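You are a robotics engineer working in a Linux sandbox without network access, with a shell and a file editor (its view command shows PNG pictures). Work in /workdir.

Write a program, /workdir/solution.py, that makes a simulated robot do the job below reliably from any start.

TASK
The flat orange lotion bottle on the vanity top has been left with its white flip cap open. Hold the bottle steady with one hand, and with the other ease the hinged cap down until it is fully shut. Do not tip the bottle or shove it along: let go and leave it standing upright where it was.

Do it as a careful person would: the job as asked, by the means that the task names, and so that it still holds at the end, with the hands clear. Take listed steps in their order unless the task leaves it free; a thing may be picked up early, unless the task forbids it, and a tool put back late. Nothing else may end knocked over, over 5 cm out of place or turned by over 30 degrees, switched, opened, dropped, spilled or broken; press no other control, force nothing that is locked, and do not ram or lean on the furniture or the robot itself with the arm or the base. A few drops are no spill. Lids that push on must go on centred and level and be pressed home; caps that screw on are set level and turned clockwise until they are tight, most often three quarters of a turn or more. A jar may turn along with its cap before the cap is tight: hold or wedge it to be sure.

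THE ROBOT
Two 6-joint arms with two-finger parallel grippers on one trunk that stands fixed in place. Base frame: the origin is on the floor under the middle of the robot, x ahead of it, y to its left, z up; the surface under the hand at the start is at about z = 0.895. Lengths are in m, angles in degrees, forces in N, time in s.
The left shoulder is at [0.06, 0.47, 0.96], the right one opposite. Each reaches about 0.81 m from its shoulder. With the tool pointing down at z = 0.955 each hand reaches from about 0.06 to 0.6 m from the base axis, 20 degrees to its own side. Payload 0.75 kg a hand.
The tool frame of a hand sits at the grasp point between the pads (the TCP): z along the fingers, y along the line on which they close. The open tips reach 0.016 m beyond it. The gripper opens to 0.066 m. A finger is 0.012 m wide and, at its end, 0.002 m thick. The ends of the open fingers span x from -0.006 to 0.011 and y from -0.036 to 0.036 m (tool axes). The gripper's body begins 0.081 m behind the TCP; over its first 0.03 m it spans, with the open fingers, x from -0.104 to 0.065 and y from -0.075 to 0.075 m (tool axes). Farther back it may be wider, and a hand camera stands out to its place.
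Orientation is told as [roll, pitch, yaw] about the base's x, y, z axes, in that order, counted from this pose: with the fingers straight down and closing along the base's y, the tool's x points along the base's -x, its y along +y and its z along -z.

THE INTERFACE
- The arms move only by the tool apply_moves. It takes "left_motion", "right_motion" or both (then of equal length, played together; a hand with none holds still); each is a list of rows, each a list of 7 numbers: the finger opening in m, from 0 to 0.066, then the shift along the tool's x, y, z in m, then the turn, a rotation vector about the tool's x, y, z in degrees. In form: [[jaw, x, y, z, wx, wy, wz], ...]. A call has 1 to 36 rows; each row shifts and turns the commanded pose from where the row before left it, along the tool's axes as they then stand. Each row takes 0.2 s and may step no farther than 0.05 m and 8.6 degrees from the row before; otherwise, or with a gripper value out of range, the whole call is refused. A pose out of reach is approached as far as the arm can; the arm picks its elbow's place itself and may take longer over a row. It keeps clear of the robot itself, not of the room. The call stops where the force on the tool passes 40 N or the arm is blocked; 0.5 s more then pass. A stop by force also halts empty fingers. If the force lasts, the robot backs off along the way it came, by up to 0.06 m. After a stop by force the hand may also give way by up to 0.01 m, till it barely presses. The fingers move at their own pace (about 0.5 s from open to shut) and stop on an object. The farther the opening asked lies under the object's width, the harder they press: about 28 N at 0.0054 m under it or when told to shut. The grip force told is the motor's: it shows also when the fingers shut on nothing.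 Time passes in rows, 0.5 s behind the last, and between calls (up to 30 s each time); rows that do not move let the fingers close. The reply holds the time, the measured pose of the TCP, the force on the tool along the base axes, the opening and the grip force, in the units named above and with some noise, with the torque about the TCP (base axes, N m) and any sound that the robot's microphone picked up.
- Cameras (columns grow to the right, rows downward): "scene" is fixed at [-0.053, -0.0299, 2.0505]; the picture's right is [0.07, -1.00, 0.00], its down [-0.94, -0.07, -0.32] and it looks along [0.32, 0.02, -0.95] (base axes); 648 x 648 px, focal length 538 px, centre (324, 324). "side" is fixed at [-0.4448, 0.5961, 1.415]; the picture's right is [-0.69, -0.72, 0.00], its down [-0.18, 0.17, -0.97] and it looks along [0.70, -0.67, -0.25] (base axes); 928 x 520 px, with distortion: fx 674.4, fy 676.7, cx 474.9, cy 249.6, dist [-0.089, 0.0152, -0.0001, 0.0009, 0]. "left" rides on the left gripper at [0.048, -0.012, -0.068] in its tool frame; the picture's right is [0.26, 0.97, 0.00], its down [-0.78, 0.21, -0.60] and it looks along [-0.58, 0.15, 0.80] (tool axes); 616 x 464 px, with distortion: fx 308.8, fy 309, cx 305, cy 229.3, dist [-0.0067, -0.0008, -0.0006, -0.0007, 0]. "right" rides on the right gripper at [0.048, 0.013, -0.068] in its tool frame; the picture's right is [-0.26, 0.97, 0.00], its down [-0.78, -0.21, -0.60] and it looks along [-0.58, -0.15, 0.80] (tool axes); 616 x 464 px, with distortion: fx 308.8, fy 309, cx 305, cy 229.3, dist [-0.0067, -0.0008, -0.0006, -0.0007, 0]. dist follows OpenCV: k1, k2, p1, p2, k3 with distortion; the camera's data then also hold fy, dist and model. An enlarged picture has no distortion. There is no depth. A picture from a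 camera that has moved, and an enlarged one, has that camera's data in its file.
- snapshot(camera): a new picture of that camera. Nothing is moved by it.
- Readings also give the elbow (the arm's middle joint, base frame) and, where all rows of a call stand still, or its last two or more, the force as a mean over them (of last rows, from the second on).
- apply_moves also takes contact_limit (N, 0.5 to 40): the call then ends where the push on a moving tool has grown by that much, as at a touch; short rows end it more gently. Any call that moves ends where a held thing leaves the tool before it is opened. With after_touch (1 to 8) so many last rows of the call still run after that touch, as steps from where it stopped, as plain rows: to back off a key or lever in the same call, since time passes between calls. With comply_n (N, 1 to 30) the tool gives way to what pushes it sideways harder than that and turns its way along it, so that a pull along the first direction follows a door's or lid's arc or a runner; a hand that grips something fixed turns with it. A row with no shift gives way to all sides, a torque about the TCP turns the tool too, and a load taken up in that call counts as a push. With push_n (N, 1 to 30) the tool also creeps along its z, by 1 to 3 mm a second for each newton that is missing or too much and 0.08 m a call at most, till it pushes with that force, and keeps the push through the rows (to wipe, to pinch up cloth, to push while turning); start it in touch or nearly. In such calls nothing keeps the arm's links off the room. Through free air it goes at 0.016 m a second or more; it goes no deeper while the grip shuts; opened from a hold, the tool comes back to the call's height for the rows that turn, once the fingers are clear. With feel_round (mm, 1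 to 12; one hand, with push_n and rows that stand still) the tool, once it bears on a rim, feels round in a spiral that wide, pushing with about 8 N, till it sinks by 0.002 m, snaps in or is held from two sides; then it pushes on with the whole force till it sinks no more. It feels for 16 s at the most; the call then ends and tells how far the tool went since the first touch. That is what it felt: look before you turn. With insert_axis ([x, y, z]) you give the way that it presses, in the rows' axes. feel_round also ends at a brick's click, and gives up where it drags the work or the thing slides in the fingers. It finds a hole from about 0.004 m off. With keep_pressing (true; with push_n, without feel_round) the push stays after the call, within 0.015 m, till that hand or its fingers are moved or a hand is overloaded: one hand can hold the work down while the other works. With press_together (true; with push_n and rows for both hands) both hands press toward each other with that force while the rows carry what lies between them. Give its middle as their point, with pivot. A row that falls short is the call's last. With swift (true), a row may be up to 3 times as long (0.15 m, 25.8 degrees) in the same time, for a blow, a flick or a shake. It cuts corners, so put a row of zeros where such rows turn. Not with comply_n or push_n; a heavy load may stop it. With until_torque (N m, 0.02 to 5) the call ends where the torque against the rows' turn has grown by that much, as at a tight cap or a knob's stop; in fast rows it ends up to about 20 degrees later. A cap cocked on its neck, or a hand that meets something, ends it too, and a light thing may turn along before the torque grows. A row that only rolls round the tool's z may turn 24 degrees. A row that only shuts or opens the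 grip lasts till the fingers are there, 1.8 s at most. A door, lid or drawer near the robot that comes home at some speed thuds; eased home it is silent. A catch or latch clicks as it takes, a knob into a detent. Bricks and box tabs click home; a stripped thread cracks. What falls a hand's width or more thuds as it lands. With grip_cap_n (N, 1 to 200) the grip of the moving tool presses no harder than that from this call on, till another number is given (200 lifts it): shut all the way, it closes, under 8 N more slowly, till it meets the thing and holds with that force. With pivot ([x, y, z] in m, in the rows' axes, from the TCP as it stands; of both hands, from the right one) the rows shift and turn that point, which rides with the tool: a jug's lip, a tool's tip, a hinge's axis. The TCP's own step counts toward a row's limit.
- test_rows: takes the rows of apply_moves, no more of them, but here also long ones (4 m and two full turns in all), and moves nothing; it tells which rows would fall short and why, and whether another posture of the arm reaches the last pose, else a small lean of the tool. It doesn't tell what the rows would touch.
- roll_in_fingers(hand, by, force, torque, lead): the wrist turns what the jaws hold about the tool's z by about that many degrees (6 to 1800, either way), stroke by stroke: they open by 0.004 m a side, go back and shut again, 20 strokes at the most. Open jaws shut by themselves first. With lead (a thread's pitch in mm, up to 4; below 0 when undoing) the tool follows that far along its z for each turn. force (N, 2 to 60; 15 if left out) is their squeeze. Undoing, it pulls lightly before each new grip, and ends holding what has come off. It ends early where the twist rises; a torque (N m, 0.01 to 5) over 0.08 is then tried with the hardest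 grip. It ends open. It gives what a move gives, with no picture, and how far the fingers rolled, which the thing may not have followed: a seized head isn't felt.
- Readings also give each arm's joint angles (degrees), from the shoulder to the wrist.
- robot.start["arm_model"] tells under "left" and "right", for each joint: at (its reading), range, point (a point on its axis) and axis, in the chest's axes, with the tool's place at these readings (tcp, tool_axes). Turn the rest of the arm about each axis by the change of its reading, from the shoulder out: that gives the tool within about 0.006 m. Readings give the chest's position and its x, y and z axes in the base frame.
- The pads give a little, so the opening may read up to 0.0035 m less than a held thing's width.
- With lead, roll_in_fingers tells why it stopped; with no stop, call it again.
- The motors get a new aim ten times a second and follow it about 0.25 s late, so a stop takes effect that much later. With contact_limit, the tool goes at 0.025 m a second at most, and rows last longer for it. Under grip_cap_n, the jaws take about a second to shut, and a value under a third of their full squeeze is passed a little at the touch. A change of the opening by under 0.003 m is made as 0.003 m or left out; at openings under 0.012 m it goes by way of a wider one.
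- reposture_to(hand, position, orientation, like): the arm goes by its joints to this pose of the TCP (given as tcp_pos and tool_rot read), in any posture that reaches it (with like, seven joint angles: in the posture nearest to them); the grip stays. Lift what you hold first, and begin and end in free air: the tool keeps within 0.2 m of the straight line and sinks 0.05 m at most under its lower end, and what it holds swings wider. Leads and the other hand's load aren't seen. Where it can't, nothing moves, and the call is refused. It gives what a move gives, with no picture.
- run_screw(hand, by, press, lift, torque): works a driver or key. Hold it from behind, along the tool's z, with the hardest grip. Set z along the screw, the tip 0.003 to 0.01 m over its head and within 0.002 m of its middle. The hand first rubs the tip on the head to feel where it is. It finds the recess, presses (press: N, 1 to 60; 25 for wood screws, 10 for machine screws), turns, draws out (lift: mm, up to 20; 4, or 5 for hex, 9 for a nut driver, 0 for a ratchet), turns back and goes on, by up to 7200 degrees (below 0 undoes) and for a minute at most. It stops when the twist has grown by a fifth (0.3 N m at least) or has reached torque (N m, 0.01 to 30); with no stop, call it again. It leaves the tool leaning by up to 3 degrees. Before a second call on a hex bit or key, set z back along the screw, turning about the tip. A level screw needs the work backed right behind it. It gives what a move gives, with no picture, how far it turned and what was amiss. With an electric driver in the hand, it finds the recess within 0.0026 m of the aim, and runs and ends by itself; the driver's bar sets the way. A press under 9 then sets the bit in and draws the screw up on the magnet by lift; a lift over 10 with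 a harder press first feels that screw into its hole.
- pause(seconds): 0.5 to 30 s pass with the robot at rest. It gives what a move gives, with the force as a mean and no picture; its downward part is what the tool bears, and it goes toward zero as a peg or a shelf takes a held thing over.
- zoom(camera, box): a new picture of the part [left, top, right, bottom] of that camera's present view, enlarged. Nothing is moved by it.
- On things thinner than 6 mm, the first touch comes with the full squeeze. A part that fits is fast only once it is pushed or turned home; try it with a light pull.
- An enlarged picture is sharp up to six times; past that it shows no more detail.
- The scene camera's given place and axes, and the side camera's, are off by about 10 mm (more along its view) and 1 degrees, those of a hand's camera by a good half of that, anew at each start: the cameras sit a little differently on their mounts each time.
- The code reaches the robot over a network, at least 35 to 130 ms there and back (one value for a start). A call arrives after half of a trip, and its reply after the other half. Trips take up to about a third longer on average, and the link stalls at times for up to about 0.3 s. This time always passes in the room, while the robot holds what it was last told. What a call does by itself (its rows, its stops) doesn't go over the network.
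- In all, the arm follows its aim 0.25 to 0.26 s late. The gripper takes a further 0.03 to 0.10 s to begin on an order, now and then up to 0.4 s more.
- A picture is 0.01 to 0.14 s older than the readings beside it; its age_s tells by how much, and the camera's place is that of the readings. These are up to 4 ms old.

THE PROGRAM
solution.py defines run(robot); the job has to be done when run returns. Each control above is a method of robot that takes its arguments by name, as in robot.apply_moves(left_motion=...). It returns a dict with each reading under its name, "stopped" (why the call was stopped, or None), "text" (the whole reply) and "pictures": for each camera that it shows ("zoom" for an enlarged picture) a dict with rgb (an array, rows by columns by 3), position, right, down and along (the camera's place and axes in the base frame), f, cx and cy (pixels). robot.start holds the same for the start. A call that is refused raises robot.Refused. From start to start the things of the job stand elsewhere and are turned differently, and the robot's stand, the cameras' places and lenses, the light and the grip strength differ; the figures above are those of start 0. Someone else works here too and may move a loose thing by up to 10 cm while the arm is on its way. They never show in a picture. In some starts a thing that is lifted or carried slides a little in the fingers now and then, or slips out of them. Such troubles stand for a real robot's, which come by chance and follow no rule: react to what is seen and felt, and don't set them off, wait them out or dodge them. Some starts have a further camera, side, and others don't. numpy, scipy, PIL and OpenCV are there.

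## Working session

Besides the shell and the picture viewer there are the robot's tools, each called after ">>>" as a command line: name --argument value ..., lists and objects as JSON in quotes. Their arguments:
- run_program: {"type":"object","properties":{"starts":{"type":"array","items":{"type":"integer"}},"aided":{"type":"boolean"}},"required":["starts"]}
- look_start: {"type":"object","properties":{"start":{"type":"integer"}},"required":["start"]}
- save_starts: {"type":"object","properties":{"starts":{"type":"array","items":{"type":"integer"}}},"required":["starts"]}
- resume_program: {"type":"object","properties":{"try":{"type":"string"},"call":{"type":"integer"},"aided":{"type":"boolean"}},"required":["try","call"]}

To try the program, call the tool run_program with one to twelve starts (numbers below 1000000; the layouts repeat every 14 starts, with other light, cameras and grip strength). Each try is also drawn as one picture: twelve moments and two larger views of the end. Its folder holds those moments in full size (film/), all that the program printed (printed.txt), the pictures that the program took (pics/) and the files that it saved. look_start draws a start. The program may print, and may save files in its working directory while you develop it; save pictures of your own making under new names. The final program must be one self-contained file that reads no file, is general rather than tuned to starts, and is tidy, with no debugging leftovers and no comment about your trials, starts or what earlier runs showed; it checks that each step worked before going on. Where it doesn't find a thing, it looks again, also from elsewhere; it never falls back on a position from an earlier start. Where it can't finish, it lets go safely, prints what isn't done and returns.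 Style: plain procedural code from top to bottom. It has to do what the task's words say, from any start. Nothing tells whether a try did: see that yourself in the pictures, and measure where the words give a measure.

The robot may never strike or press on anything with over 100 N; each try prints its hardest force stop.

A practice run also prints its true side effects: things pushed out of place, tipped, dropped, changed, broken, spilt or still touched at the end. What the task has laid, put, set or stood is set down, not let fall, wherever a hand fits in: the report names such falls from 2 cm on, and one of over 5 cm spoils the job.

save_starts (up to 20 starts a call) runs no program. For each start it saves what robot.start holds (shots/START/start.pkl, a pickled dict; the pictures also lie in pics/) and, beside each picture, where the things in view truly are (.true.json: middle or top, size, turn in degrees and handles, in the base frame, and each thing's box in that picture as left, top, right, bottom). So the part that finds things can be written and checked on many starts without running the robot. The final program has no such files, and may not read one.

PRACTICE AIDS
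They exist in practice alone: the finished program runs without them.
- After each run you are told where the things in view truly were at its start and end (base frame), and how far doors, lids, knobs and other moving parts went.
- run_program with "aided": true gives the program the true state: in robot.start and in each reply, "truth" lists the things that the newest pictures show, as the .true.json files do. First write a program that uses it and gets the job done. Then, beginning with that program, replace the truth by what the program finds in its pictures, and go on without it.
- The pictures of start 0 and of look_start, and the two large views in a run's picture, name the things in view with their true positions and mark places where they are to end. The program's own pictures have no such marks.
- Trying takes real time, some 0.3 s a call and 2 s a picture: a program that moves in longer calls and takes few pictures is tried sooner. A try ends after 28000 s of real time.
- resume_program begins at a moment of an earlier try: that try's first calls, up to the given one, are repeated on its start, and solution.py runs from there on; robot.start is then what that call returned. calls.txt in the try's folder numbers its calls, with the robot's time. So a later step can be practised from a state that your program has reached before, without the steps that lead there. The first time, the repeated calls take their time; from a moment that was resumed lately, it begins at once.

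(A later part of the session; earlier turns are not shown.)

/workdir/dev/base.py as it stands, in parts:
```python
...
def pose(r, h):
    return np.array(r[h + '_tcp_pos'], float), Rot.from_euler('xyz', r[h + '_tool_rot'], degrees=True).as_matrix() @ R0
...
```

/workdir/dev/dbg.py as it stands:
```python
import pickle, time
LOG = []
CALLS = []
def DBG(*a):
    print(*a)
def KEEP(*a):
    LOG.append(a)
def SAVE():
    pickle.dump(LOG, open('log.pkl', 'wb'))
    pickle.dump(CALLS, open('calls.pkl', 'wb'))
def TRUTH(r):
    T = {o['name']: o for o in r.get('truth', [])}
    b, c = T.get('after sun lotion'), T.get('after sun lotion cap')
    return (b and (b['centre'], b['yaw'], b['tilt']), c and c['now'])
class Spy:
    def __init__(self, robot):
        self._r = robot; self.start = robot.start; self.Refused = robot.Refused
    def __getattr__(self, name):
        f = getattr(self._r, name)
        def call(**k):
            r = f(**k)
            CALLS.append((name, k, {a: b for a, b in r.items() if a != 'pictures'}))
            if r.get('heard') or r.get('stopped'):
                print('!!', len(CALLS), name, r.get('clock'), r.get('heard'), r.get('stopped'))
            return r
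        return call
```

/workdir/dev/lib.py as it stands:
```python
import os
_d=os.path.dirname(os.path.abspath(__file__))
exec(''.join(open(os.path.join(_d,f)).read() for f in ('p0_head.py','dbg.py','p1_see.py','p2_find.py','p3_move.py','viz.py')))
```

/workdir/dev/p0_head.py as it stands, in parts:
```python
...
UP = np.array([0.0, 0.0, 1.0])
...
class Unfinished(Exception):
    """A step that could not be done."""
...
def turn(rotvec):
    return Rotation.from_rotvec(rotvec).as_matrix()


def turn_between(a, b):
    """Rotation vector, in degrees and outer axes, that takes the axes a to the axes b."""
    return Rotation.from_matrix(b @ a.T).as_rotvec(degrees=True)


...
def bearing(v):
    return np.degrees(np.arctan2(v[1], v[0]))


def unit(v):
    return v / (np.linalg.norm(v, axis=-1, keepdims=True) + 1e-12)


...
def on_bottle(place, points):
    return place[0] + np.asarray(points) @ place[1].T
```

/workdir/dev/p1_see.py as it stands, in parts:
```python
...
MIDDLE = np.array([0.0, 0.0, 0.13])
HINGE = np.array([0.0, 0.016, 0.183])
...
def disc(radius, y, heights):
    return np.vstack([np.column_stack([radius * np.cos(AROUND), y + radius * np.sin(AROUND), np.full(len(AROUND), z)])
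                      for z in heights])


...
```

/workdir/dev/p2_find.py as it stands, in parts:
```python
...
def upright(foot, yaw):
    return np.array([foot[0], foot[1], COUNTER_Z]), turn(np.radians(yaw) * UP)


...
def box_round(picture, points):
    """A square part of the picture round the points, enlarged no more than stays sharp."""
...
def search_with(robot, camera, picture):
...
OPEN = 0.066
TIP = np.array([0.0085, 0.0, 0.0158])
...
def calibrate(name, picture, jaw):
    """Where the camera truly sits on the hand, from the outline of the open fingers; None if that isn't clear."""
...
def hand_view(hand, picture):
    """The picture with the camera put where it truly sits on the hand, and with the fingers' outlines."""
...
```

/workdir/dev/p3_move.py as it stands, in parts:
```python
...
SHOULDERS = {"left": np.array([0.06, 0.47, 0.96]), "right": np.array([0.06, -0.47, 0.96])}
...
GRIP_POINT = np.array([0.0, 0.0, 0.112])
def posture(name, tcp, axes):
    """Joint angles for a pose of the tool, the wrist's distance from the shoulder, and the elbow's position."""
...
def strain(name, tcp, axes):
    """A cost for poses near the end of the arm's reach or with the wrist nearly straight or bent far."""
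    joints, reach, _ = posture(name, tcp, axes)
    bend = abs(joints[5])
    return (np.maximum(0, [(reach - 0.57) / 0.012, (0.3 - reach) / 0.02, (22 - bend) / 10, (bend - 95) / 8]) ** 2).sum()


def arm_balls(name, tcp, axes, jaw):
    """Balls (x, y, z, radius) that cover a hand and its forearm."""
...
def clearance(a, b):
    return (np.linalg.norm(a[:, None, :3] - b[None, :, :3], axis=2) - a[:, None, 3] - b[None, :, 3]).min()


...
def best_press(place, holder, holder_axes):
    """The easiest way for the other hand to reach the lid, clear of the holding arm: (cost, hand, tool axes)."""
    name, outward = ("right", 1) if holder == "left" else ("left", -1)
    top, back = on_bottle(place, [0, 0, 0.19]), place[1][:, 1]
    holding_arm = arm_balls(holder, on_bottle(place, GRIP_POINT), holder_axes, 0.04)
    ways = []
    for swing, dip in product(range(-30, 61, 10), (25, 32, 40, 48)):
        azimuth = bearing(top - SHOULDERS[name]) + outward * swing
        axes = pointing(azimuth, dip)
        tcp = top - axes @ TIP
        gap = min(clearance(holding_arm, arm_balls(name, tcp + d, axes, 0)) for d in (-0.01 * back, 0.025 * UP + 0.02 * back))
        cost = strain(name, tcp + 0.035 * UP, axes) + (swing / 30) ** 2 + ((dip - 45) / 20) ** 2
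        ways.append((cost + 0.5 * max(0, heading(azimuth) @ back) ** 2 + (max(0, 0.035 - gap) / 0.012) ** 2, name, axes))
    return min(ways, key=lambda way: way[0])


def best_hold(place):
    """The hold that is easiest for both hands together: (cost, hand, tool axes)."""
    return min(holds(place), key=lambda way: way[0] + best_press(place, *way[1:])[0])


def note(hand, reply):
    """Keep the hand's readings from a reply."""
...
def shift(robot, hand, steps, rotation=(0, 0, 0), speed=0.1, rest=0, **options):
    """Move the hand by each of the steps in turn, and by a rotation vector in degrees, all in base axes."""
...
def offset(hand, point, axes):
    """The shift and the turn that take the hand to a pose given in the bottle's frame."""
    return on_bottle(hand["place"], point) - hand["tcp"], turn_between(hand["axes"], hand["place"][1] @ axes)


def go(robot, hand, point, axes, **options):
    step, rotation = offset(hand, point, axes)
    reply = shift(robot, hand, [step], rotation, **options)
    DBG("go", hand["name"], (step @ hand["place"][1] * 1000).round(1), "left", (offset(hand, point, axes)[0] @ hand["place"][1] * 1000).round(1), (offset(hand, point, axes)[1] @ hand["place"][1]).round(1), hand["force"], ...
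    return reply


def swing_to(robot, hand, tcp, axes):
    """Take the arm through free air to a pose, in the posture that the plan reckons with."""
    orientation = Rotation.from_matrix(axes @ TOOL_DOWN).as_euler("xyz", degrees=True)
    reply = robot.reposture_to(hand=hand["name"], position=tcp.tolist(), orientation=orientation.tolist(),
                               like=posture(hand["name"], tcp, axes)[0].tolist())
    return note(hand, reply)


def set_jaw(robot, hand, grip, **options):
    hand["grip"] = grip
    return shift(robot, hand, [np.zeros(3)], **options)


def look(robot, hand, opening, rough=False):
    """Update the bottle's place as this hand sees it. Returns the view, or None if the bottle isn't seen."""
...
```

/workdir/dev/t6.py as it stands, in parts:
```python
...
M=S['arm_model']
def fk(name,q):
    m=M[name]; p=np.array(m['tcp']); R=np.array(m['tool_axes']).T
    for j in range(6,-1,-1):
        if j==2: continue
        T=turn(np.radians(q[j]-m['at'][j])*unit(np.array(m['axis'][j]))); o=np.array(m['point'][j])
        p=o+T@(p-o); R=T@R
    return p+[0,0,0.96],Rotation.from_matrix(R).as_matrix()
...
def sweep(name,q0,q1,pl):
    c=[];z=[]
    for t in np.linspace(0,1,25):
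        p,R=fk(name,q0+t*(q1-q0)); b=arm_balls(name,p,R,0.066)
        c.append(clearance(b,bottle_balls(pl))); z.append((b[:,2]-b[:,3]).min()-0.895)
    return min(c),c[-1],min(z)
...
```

```bash
cd /workdir && python3 - <<'E'
s=open('/workdir/dev/p3_move.py').read()
s=s.replace("product(range(-30, 61, 10), (25, 32, 40, 48))","product(range(-30, 61, 10), (19, 25, 32, 40, 48))")
s=s.replace('''        gap = min(clearance(holding_arm, arm_balls(name, tcp + d, axes, 0)) for d in (-0.01 * back, 0.025 * UP + 0.02 * back))
        cost = strain(name, tcp + 0.035 * UP, axes) + (swing / 30) ** 2 + ((dip - 45) / 20) ** 2
''','''        first, last = tcp + 0.045 * UP + 0.045 * back, tcp - 0.01 * back
        gap = min(clearance(holding_arm, arm_balls(name, pose, axes, 0)) for pose in (first, last))
        cost = strain(name, last, axes) + 0.5 * strain(name, first, axes) + (swing / 30) ** 2 + ((dip - 45) / 20) ** 2
''')
s=s.replace('''    DBG("go", hand["name"], (step @ hand["place"][1] * 1000).round(1), "left", (offset(hand, point, axes)[0] @ hand["place"][1] * 1000).round(1), (offset(hand, point, axes)[1] @ hand["place"][1]).round(1), hand["force"], reply["stopped"])''',
'''    DBG("go", hand["name"], (step @ hand["place"][1] * 1000).round(1), "left", (offset(hand, point, axes)[0] @ hand["place"][1] * 1000).round(1), (offset(hand, point, axes)[1] @ hand["place"][1]).round(1), hand["force"], hand["jaw"])''')
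open('/workdir/dev/p3_move.py','w').write(s)
E
cat > dev/p4_job.py <<'E'
# ---------------------------------------------------------------- the job

STANDOFF = 0.16
HOLD_FORCE = 12
MOST_PRESS = 30


def new_hand(robot, name):
    hand = {"name": name, "grip": OPEN, "place": None}
    note(hand, robot.start)
    hand["home"] = hand["tcp"], hand["axes"]
    hand["mount"] = calibrate(name, robot.start["pictures"][name], hand["jaw"])
    return hand


def find_bottle(robot, hands):
    """The bottle's place and the opening of its lid, from the fixed cameras or else from the hands' cameras."""
    for camera in ("scene", "side"):
        if camera in robot.start["pictures"]:
            found = search_with(robot, camera, robot.snapshot(camera=camera)["pictures"][camera])
            if found:
                return found
    raise Unfinished("the bottle was not found")


def reach(robot, hand, point, axes, opening, tolerance):
    """Go and look in turns until the hand is at the pose. False if it is stopped or the bottle has moved away."""
    for attempt in range(8):
        before = on_bottle(hand["place"], MIDDLE)
        if go(robot, hand, point, axes, speed=0.06, rest=1)["stopped"] or not look(robot, hand, opening):
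            return False
        if np.linalg.norm(on_bottle(hand["place"], MIDDLE) - before) > 0.025:
            return False
        step, rotation = offset(hand, point, axes)
        if (np.abs(step @ hand["place"][1]) < np.array(tolerance) * (1 + attempt / 5)).all() and np.linalg.norm(rotation) < 4:
            return True
    return False


def grip_bottle(robot, hand, axes, opening):
    """From the standoff, bring the fingers round the bottle and close them gently. True if it is held."""
    if not look(robot, hand, opening, rough=True):
        return False
    for distance, tolerance in ((0.11, (0.02, 0.01, 0.02)), (0.07, (0.01, 0.004, 0.012)), (0.035, (0.01, 0.004, 0.012)), (0.003, (0.004, 0.001, 0.005))):
        if not reach(robot, hand, GRIP_POINT - distance * axes[:, 2], axes, opening, tolerance):
            return False
    set_jaw(robot, hand, 0.05)
    reply = set_jaw(robot, hand, 0.0, grip_cap_n=HOLD_FORCE, rest=3)
    DBG("grip", hand["jaw"], reply[hand["name"] + "_gripper_force"], hand["force"])
    return 0.033 < hand["jaw"] < 0.047 and look(robot, hand, opening) is not None


def withdraw(robot, hand, distance):
    """Open the fingers and draw them straight back."""
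    set_jaw(robot, hand, OPEN, rest=2)
    for part in (0.25, 0.25, 0.5):
        shift(robot, hand, [-part * distance * hand["axes"][:, 2]], speed=0.06)


def take_hold(robot, hands):
    """Find the bottle and hold it. Returns the holding hand and the opening of the lid."""
    for _ in range(5):
        place, opening = find_bottle(robot, hands)
        _, name, axes = best_hold(place)
        DBG("hold", name, place[0].round(3), round(bearing(place[1][:, 0])), opening, round(_, 1), round(bearing(axes[:, 2])), round(np.degrees(np.arcsin(-axes[2, 2]))))
        hand = hands[name]
        hand["place"] = place
        standoff = on_bottle(place, GRIP_POINT) - STANDOFF * axes[:, 2]
        swing_to(robot, hand, standoff + 0.15 * UP, axes)
        swing_to(robot, hand, standoff, axes)
        if grip_bottle(robot, hand, place[1].T @ axes, opening):
            return hand, opening
        withdraw(robot, hand, max(0.0, (hand["tcp"] - standoff) @ axes[:, 2]))
        swing_to(robot, hand, hand["tcp"] + 0.15 * UP, hand["axes"])
        swing_to(robot, hand, *hand["home"])
    raise Unfinished("the bottle could not be taken hold of")


def on_lid(opening, radius):
    """A point on the back of the lid, so far from the hinge."""
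    return HINGE + turn([-np.radians(opening), 0, 0]) @ [0, -radius, 0.006]


def fold_lid(robot, hand, axes, opening):
    """Come up to the lid from behind with shut fingers and lead it along its arc, down to the catch."""
    slope = np.radians(max(30, 90 - opening))
    run_in = [on_lid(opening, 0.024) + d * np.array([0, np.cos(slope), np.sin(slope)]) for d in np.arange(0.04, 0, -0.005)]
    arc = [on_lid(angle, 0.026 - angle / 30000) for angle in np.linspace(opening, 5, 2 + opening // 9)]
    tip = (hand["tcp"] - hand["place"][0]) @ hand["place"][1] + axes @ TIP
    hand["grip"] = 0.0
    for point in (np.r_[tip[:2], 0.245], np.r_[run_in[0][:2], 0.245]):
        if go(robot, hand, point - axes @ TIP, axes, speed=0.05, rest=1)["stopped"]:
            return False
    for point in list(np.linspace(point, run_in[0], 4)[1:-1]) + run_in + arc:
        if go(robot, hand, point - axes @ TIP, axes, speed=0.025)["stopped"]:
            return False
    return True


def press_lid(robot, hand):
    """Press straight down, a little harder with each step, until the catch clicks; then lift off. True if it clicked."""
    up = hand["place"][1][:, 2]
    spot, resting, travel, clicked = hand["tcp"], hand["force"] @ up, np.zeros(3), False
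    for _ in range(40):
        drift = hand["tcp"] - spot
        sunk = -drift @ up
        step = -0.003 * up - 0.6 * (drift + sunk * up)
        reply = shift(robot, hand, [step], speed=0.015)
        travel += step
        DBG("press", ((hand["tcp"] - spot) @ hand["place"][1] * 1000).round(1), (travel @ hand["place"][1] * 1000).round(1), hand["force"], round(hand["force"] @ up - resting, 1))
        clicked = "click" in str(reply.get("heard"))
        if clicked or reply["stopped"] or hand["force"] @ up - resting > MOST_PRESS or sunk > 0.02:
            break
    shift(robot, hand, [-travel, 0.02 * up], speed=0.03)
    return clicked


def inspect(robot, hand, axes, opening):
    level = unit(axes[:, 2] * [1, 1, 0])
    hand["grip"] = OPEN
    reach(robot, hand, 0.225 * UP - 0.06 * level, axes, opening, (0.01, 0.01, 0.01))
    picture = robot.start["pictures"][hand["name"]]
    view = look(robot, hand, opening)
    r = robot.zoom(camera=hand["name"], box=box_round(view, on_bottle(hand["place"], disc(0.025, 0, (0.14, 0.215)))))
    KEEP("inspect", hand_view(hand, r["pictures"]["zoom"]), hand["place"], TRUTH(r))
    DBG("inspect", TRUTH(r))


def shut_lid(robot, hand, holder, opening):
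    place = upright(on_bottle(holder["place"], GRIP_POINT), bearing(holder["place"][1][:, 0]))
    _, _, axes = best_press(place, holder["name"], holder["axes"])
    DBG("presser", round(_, 1), round(bearing(axes[:, 2])), round(np.degrees(np.arcsin(-axes[2, 2]))))
    hand["place"] = place
    swing_to(robot, hand, place[0] + 0.21 * UP - 0.14 * unit(axes[:, 2] * [1, 1, 0]), axes)
    axes = place[1].T @ axes
    if not look(robot, hand, opening, rough=True):
        raise Unfinished("the pressing hand does not see the bottle")
    inspect(robot, hand, axes, opening)
    fold_lid(robot, hand, axes, opening)
    shift(robot, hand, [0.04 * UP], speed=0.03)
    inspect(robot, hand, axes, 5)
    fold_lid(robot, hand, axes, 30)
    DBG("clicked", press_lid(robot, hand))
    inspect(robot, hand, axes, 0)
    withdraw(robot, hand, 0.08)


def run(robot):
    robot = Spy(robot)
    try:
        hands = {name: new_hand(robot, name) for name in SHOULDERS}
        holder, opening = take_hold(robot, hands)
        shut_lid(robot, hands["left" if holder["name"] == "right" else "right"], holder, opening)
        withdraw(robot, holder, 0.13)
        look(robot, holder, 0)
    finally:
        SAVE()
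E
cat > dev/build.sh <<'E'
#!/bin/bash
cd /workdir; cat dev/p0_head.py dev/dbg.py dev/p1_see.py dev/p2_find.py dev/p3_move.py dev/${1:-p4_job.py} > solution.py; python3 -m pyflakes solution.py 2>/dev/null; python3 -c "import ast;ast.parse(open('solution.py').read())"
E
chmod +x dev/build.sh; dev/build.sh
cat > /tmp/t7.py <<'E'
import sys
sys.path.insert(0,'dev')
from t6 import *
rng=np.random.default_rng(1); rows=[]
for k in range(200):
    pl=upright([rng.uniform(.24,.6),rng.uniform(-.15,.15)],rng.uniform(-180,180))
    ch,h,Rh=best_hold(pl); cp,p,Rp=best_press(pl,h,Rh)
    so=on_bottle(pl,GRIP_POINT)-0.16*Rh[:,2]
    q0=posture(h,so+0.15*UP,Rh)[0]; q1=posture(h,so,Rh)[0]
    a=sweep(h,np.array(M[h]['at']),q0,pl); b=sweep(h,q0,q1,pl)
    rows.append([*pl[0][:2],bearing(pl[1][:,0]),ch,cp,*a,*b,np.abs(q1-q0).max(),posture(h,so+0.15*UP,Rh)[1],q0[5],q1[5]])
R=np.array(rows); np.set_printoptions(precision=3,suppress=True,linewidth=200)
print('min',R.min(0)); print('max',R.max(0)); print(R[(R[:,5]<.08)|(R[:,8]<.08)|(R[:,11]>70)|(R[:,12]>.595)])
E
python3 /tmp/t7.py
```

```text
min [   0.242   -0.148 -179.26     0.028    0.022    0.039    0.131    0.171    0.086    0.095    0.072   25.027    0.333   -3.036  -36.265]
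max [  0.6     0.146 177.007  21.653  37.003   0.144   0.149   0.244   0.108   0.108   0.147 127.146   0.614 111.228 102.573]
[[   0.424    0.135 -128.103    0.835    0.519    0.129    0.131    0.222    0.098    0.108    0.072  124.255    0.433   14.126  -32.62 ]
 [   0.25     0.076   13.732    0.111    0.454    0.068    0.137    0.235    0.104    0.106    0.097   26.258    0.563   96.034   89.402]
 [   0.341   -0.004  173.065    0.111    0.97     0.072    0.137    0.226    0.103    0.105    0.097   25.729    0.521   92.168   85.784]
 [   0.34    -0.102  169.173    0.694    0.467    0.069    0.131    0.222    0.106    0.108    0.072   25.346    0.566   87.835   84.513]
 [   0.254    0.009  -14.639    0.111    0.557    0.065    0.137    0.221    0.104    0.105    0.097   26.085    0.491   95.998   89.004]
 [   0.453   -0.072  122.357    0.695    0.022    0.131    0.131    0.222    0.098    0.108    0.072  125.871    0.4      8.248  -33.502]
 [   0.562   -0.023   32.221    0.399    1.253    0.131    0.137    0.228    0.093    0.106    0.097   75.873    0.437   21.649   25.592]
 [   0.538    0.116   57.728    1.943    0.022    0.131    0.131    0.222    0.097    0.108    0.072  115.222    0.474   12.923  -28.439]
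 [   0.491   -0.111  -44.554    0.935    0.558    0.129    0.131    0.222    0.098    0.108    0.072  126.162    0.45    17.152  -32.443]
 [   0.371   -0.015  -47.628    0.111    0.496    0.126    0.137    0.226    0.091    0.106    0.097   71.132    0.372   26.011   30.018]
 [   0.28    -0.089  -77.83     0.111    0.247    0.137    0.137    0.226    0.091    0.106    0.097   74.307    0.386   23.715   28.564]
 [   0.517    0.008 -126.343    0.475    1.608    0.137    0.137    0.228    0.091    0.105    0.097   95.824    0.426   18.222  -23.838]
 [   0.377    0.001 -173.98     0.111    1.007    0.077    0.137    0.227    0.103    0.106    0.097   25.894    0.52    88.457   82.385]
 [   0.6     -0.071  125.656    1.724    0.423    0.131    0.131    0.222    0.097    0.108    0.072  121.228    0.484   17.074  -29.253]
 [   0.458    0.092   46.914    0.703    0.022    0.128    0.131    0.222    0.098    0.108    0.072  127.146    0.419   15.958  -34.349]
 [   0.286   -0.083   22.339    0.111    0.134    0.077    0.137    0.214    0.103    0.106    0.097   30.184    0.393   87.687   80.95 ]
 [   0.267    0.139   14.404    0.111    0.557    0.074    0.136    0.171    0.102    0.106    0.097   47.465    0.609   96.234   87.318]
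 [   0.519    0.009   40.169    0.694    0.062    0.129    0.131    0.222    0.098    0.108    0.072  125.81     0.397   13.235  -34.993]
 [   0.498   -0.067 -131.712    0.113    4.636    0.137    0.137    0.227    0.09     0.105    0.097   84.866    0.379   17.149  -24.286]
 [   0.318   -0.026  -13.234    0.111    0.661    0.076    0.137    0.225    0.103    0.105    0.097   26.016    0.51    88.202   82.148]
 [   0.537   -0.131 -146.523    0.694   33.848    0.13     0.131    0.222    0.096    0.108    0.072  119.512    0.337    5.069  -36.265]
 [   0.288   -0.034  -57.89     0.111    0.395    0.125    0.137    0.226    0.09     0.106    0.097   80.306    0.355   23.884   27.737]
 [   0.574    0.037 -137.984    1.368    2.682    0.131    0.131    0.222    0.097    0.108    0.072  118.73     0.441    5.346  -29.552]
 [   0.531    0.086  149.511    0.111    2.255    0.128    0.137    0.226    0.091    0.106    0.097   77.549    0.39    22.304   27.588]
 [   0.481    0.058 -121.053    0.677    0.536    0.137    0.137    0.228    0.092    0.106    0.097   87.569    0.437   18.342   23.294]
 [   0.249   -0.13   167.206    0.111    0.524    0.07     0.133    0.172    0.103    0.105    0.097   44.448    0.614   99.389   91.197]
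 [   0.26    -0.034   21.779    0.111    0.134    0.074    0.137    0.216    0.103    0.106    0.097   28.08     0.436   89.373   82.765]
 [   0.29     0.145 -179.011    0.111    0.994    0.043    0.137    0.216    0.105    0.105    0.097   27.35     0.452  109.335   99.718]
 [   0.539   -0.097   45.701    0.113    3.731    0.137    0.137    0.226    0.091    0.106    0.097   83.23     0.389   20.502   26.403]
 [   0.311   -0.077   -2.158    0.694    0.467    0.039    0.131    0.212    0.108    0.108    0.072   25.729    0.487  105.497   99.592]
 [   0.533    0.127   59.184    1.96     0.022    0.131    0.131    0.222    0.097    0.108    0.072  115.971    0.479   13.985  -28.292]
 [   0.313   -0.044   15.593    0.111    0.363    0.076    0.137    0.217    0.103    0.106    0.097   27.839    0.445   87.627   81.346]
 [   0.461   -0.075 -143.83     0.111    2.919    0.125    0.137    0.226    0.09     0.106    0.097   77.31     0.361   24.347   28.459]
 [   0.412    0.042  -41.754    0.111    0.914    0.124    0.137    0.226    0.091    0.106    0.097   74.104    0.357   25.999   29.405]
 [   0.343    0.134  166.225    0.122    0.654    0.078    0.137    0.214    0.103    0.105    0.097   30.626    0.384   87.904   81.041]
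 [   0.318   -0.053   15.025    0.111    0.399    0.076    0.137    0.217    0.103    0.106    0.097   28.032    0.44    87.783   81.442]
 [   0.384   -0.045  170.688    0.694    0.473    0.075    0.131    0.22     0.106    0.108    0.072   25.181    0.52    83.789   81.093]
 [   0.301    0.034 -166.125    0.111    0.636    0.074    0.137    0.226    0.103    0.106    0.097   25.864    0.517   89.62    83.448]
 [   0.273   -0.087  177.007    0.111    0.968    0.045    0.137    0.224    0.105    0.106    0.097   26.349    0.51   111.228  102.573]
 [   0.334   -0.033   11.997    0.111    0.531    0.076    0.137    0.219    0.103    0.106    0.097   27.023    0.467   87.96    81.778]
 [   0.41     0.09    51.462    0.554    0.022    0.131    0.137    0.228    0.091    0.106    0.097   89.015    0.425   16.784  -22.994]
 [   0.44     0.022 -132.626    0.219    0.555    0.13     0.137    0.227    0.09     0.106    0.097   76.017    0.396   14.912  -22.976]
 [   0.439    0.128 -179.26     0.694    2.635    0.074    0.131    0.207    0.106    0.108    0.072   28.172    0.426   85.601   82.66 ]
 [   0.275   -0.037  -15.699    0.111    0.626    0.072    0.137    0.225    0.103    0.105    0.097   25.819    0.515   90.977   84.681]
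 [   0.247   -0.063  101.061    0.111    0.022    0.137    0.137    0.226    0.09     0.106    0.097   78.227    0.363   23.909   28.207]
 [   0.56     0.07   -33.149    0.694   14.915    0.129    0.131    0.222    0.098    0.108    0.072  125.178    0.379   12.663  -35.97 ]
 [   0.415   -0.009  133.813    0.111    0.022    0.128    0.137    0.226    0.09     0.106    0.097   86.186    0.38    20.092   26.12 ]
 [   0.29    -0.023   12.568    0.111    0.47     0.068    0.137    0.22     0.104    0.106    0.097   26.369    0.481   93.573   86.783]
 [   0.397    0.029   -0.416    0.694    1.026    0.062    0.131    0.222    0.107    0.108    0.072   25.027    0.56    93.089   89.461]
 [   0.458    0.069 -132.967    0.694    0.562    0.129    0.131    0.222    0.098    0.108    0.072  126.088    0.403   13.882  -34.792]
 [   0.358    0.133  167.768    0.111    0.844    0.08     0.137    0.214    0.102    0.105    0.097   30.502    0.389   86.411   79.847]
 [   0.369    0.013  -47.417    0.111    0.53     0.124    0.137    0.226    0.09     0.106    0.097   76.008    0.355   25.392   28.861]
 [   0.552    0.124   47.456    4.512    0.023    0.131    0.131    0.222    0.095    0.108    0.072   89.262    0.484    5.565  -25.119]
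 [   0.381   -0.001 -115.083    0.111    0.432    0.137    0.137    0.226    0.091    0.106    0.097   72.874    0.366   25.726   29.635]]
```

```bash
cd /workdir && cat > /tmp/t7.py <<'E'
import sys
sys.path.insert(0,'dev')
from t6 import *
rng=np.random.default_rng(1); 
cases=[]
for k in range(200):
    pl=upright([rng.uniform(.24,.6),rng.uniform(-.15,.15)],rng.uniform(-180,180))
    ch,h,Rh=best_hold(pl); cases.append((pl,h,Rh))
np.set_printoptions(precision=3,suppress=True,linewidth=200)
for share,rot,rise in((.5,.5,0.03),(.6,.6,0.05),(.7,.7,0.08),(.6,.75,0.06),(.6,1,0.06)):
    rows=[]
    for pl,h,Rh in cases:
        so=on_bottle(pl,GRIP_POINT)-0.16*Rh[:,2]
        p0,R0=fk(h,np.array(M[h]['at']))
        via=p0+share*(so-p0)+rise*UP; Rv=turn(rot*np.radians(turn_between(R0,Rh)))@R0
        q0=posture(h,via,Rv)[0]; q1=posture(h,so,Rh)[0]
        a=sweep(h,np.array(M[h]['at']),q0,pl); b=sweep(h,q0,q1,pl)
        rows.append([a[0],a[2],b[0],b[2],np.abs(q1-q0).max(),posture(h,via,Rv)[1],q0[5],q0[1],q0[3]])
    R=np.array(rows); print(share,rot,rise); print('min',R.min(0)); print('max',R.max(0))
E
python3 /tmp/t7.py
```

```text
0.5 0.5 0.03
min [  0.108   0.201   0.044   0.072  45.083   0.354  50.337 -44.86   94.681]
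max [  0.349   0.234   0.108   0.147 146.542   0.452  92.637  -9.113 119.649]
0.6 0.6 0.05
min [  0.09    0.205   0.055   0.072  38.319   0.35   39.06  -44.233  91.657]
max [  0.301   0.24    0.108   0.147 143.386   0.463  96.369  -3.683 120.758]
0.7 0.7 0.08
min [  0.08    0.208   0.066   0.072  31.025   0.351  29.78  -44.49   83.228]
max [  0.256   0.243   0.108   0.147 138.455   0.49  101.175   2.904 120.409]
0.6 0.75 0.06
min [  0.094   0.201   0.061   0.072  35.541   0.32   22.375 -49.435  93.659]
max [  0.307   0.241   0.108   0.147 130.861   0.456  99.171  -3.49  127.52 ]
0.6 1 0.06
min [  0.092   0.183   0.067   0.072  16.239   0.254 -11.532 -58.53   94.635]
max [  0.315   0.236   0.108   0.147 196.708   0.452 103.382   6.989 141.746]
```

```bash
cd /workdir && python3 - <<'E'
s=open('/workdir/dev/p4_job.py').read()
s=s.replace('''        swing_to(robot, hand, standoff + 0.15 * UP, axes)
        swing_to(robot, hand, standoff, axes)
''','''        home, home_axes = hand["home"]
        via = home + 0.75 * (standoff - home) + 0.08 * UP, turn(0.75 * np.radians(turn_between(home_axes, axes))) @ home_axes
        swing_to(robot, hand, *via)
        swing_to(robot, hand, standoff, axes)
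''').replace('''        swing_to(robot, hand, hand["tcp"] + 0.15 * UP, hand["axes"])
''','''        swing_to(robot, hand, *via)
''')
open('/workdir/dev/p4_job.py','w').write(s)
E
dev/build.sh
```

```text
(no output)
```

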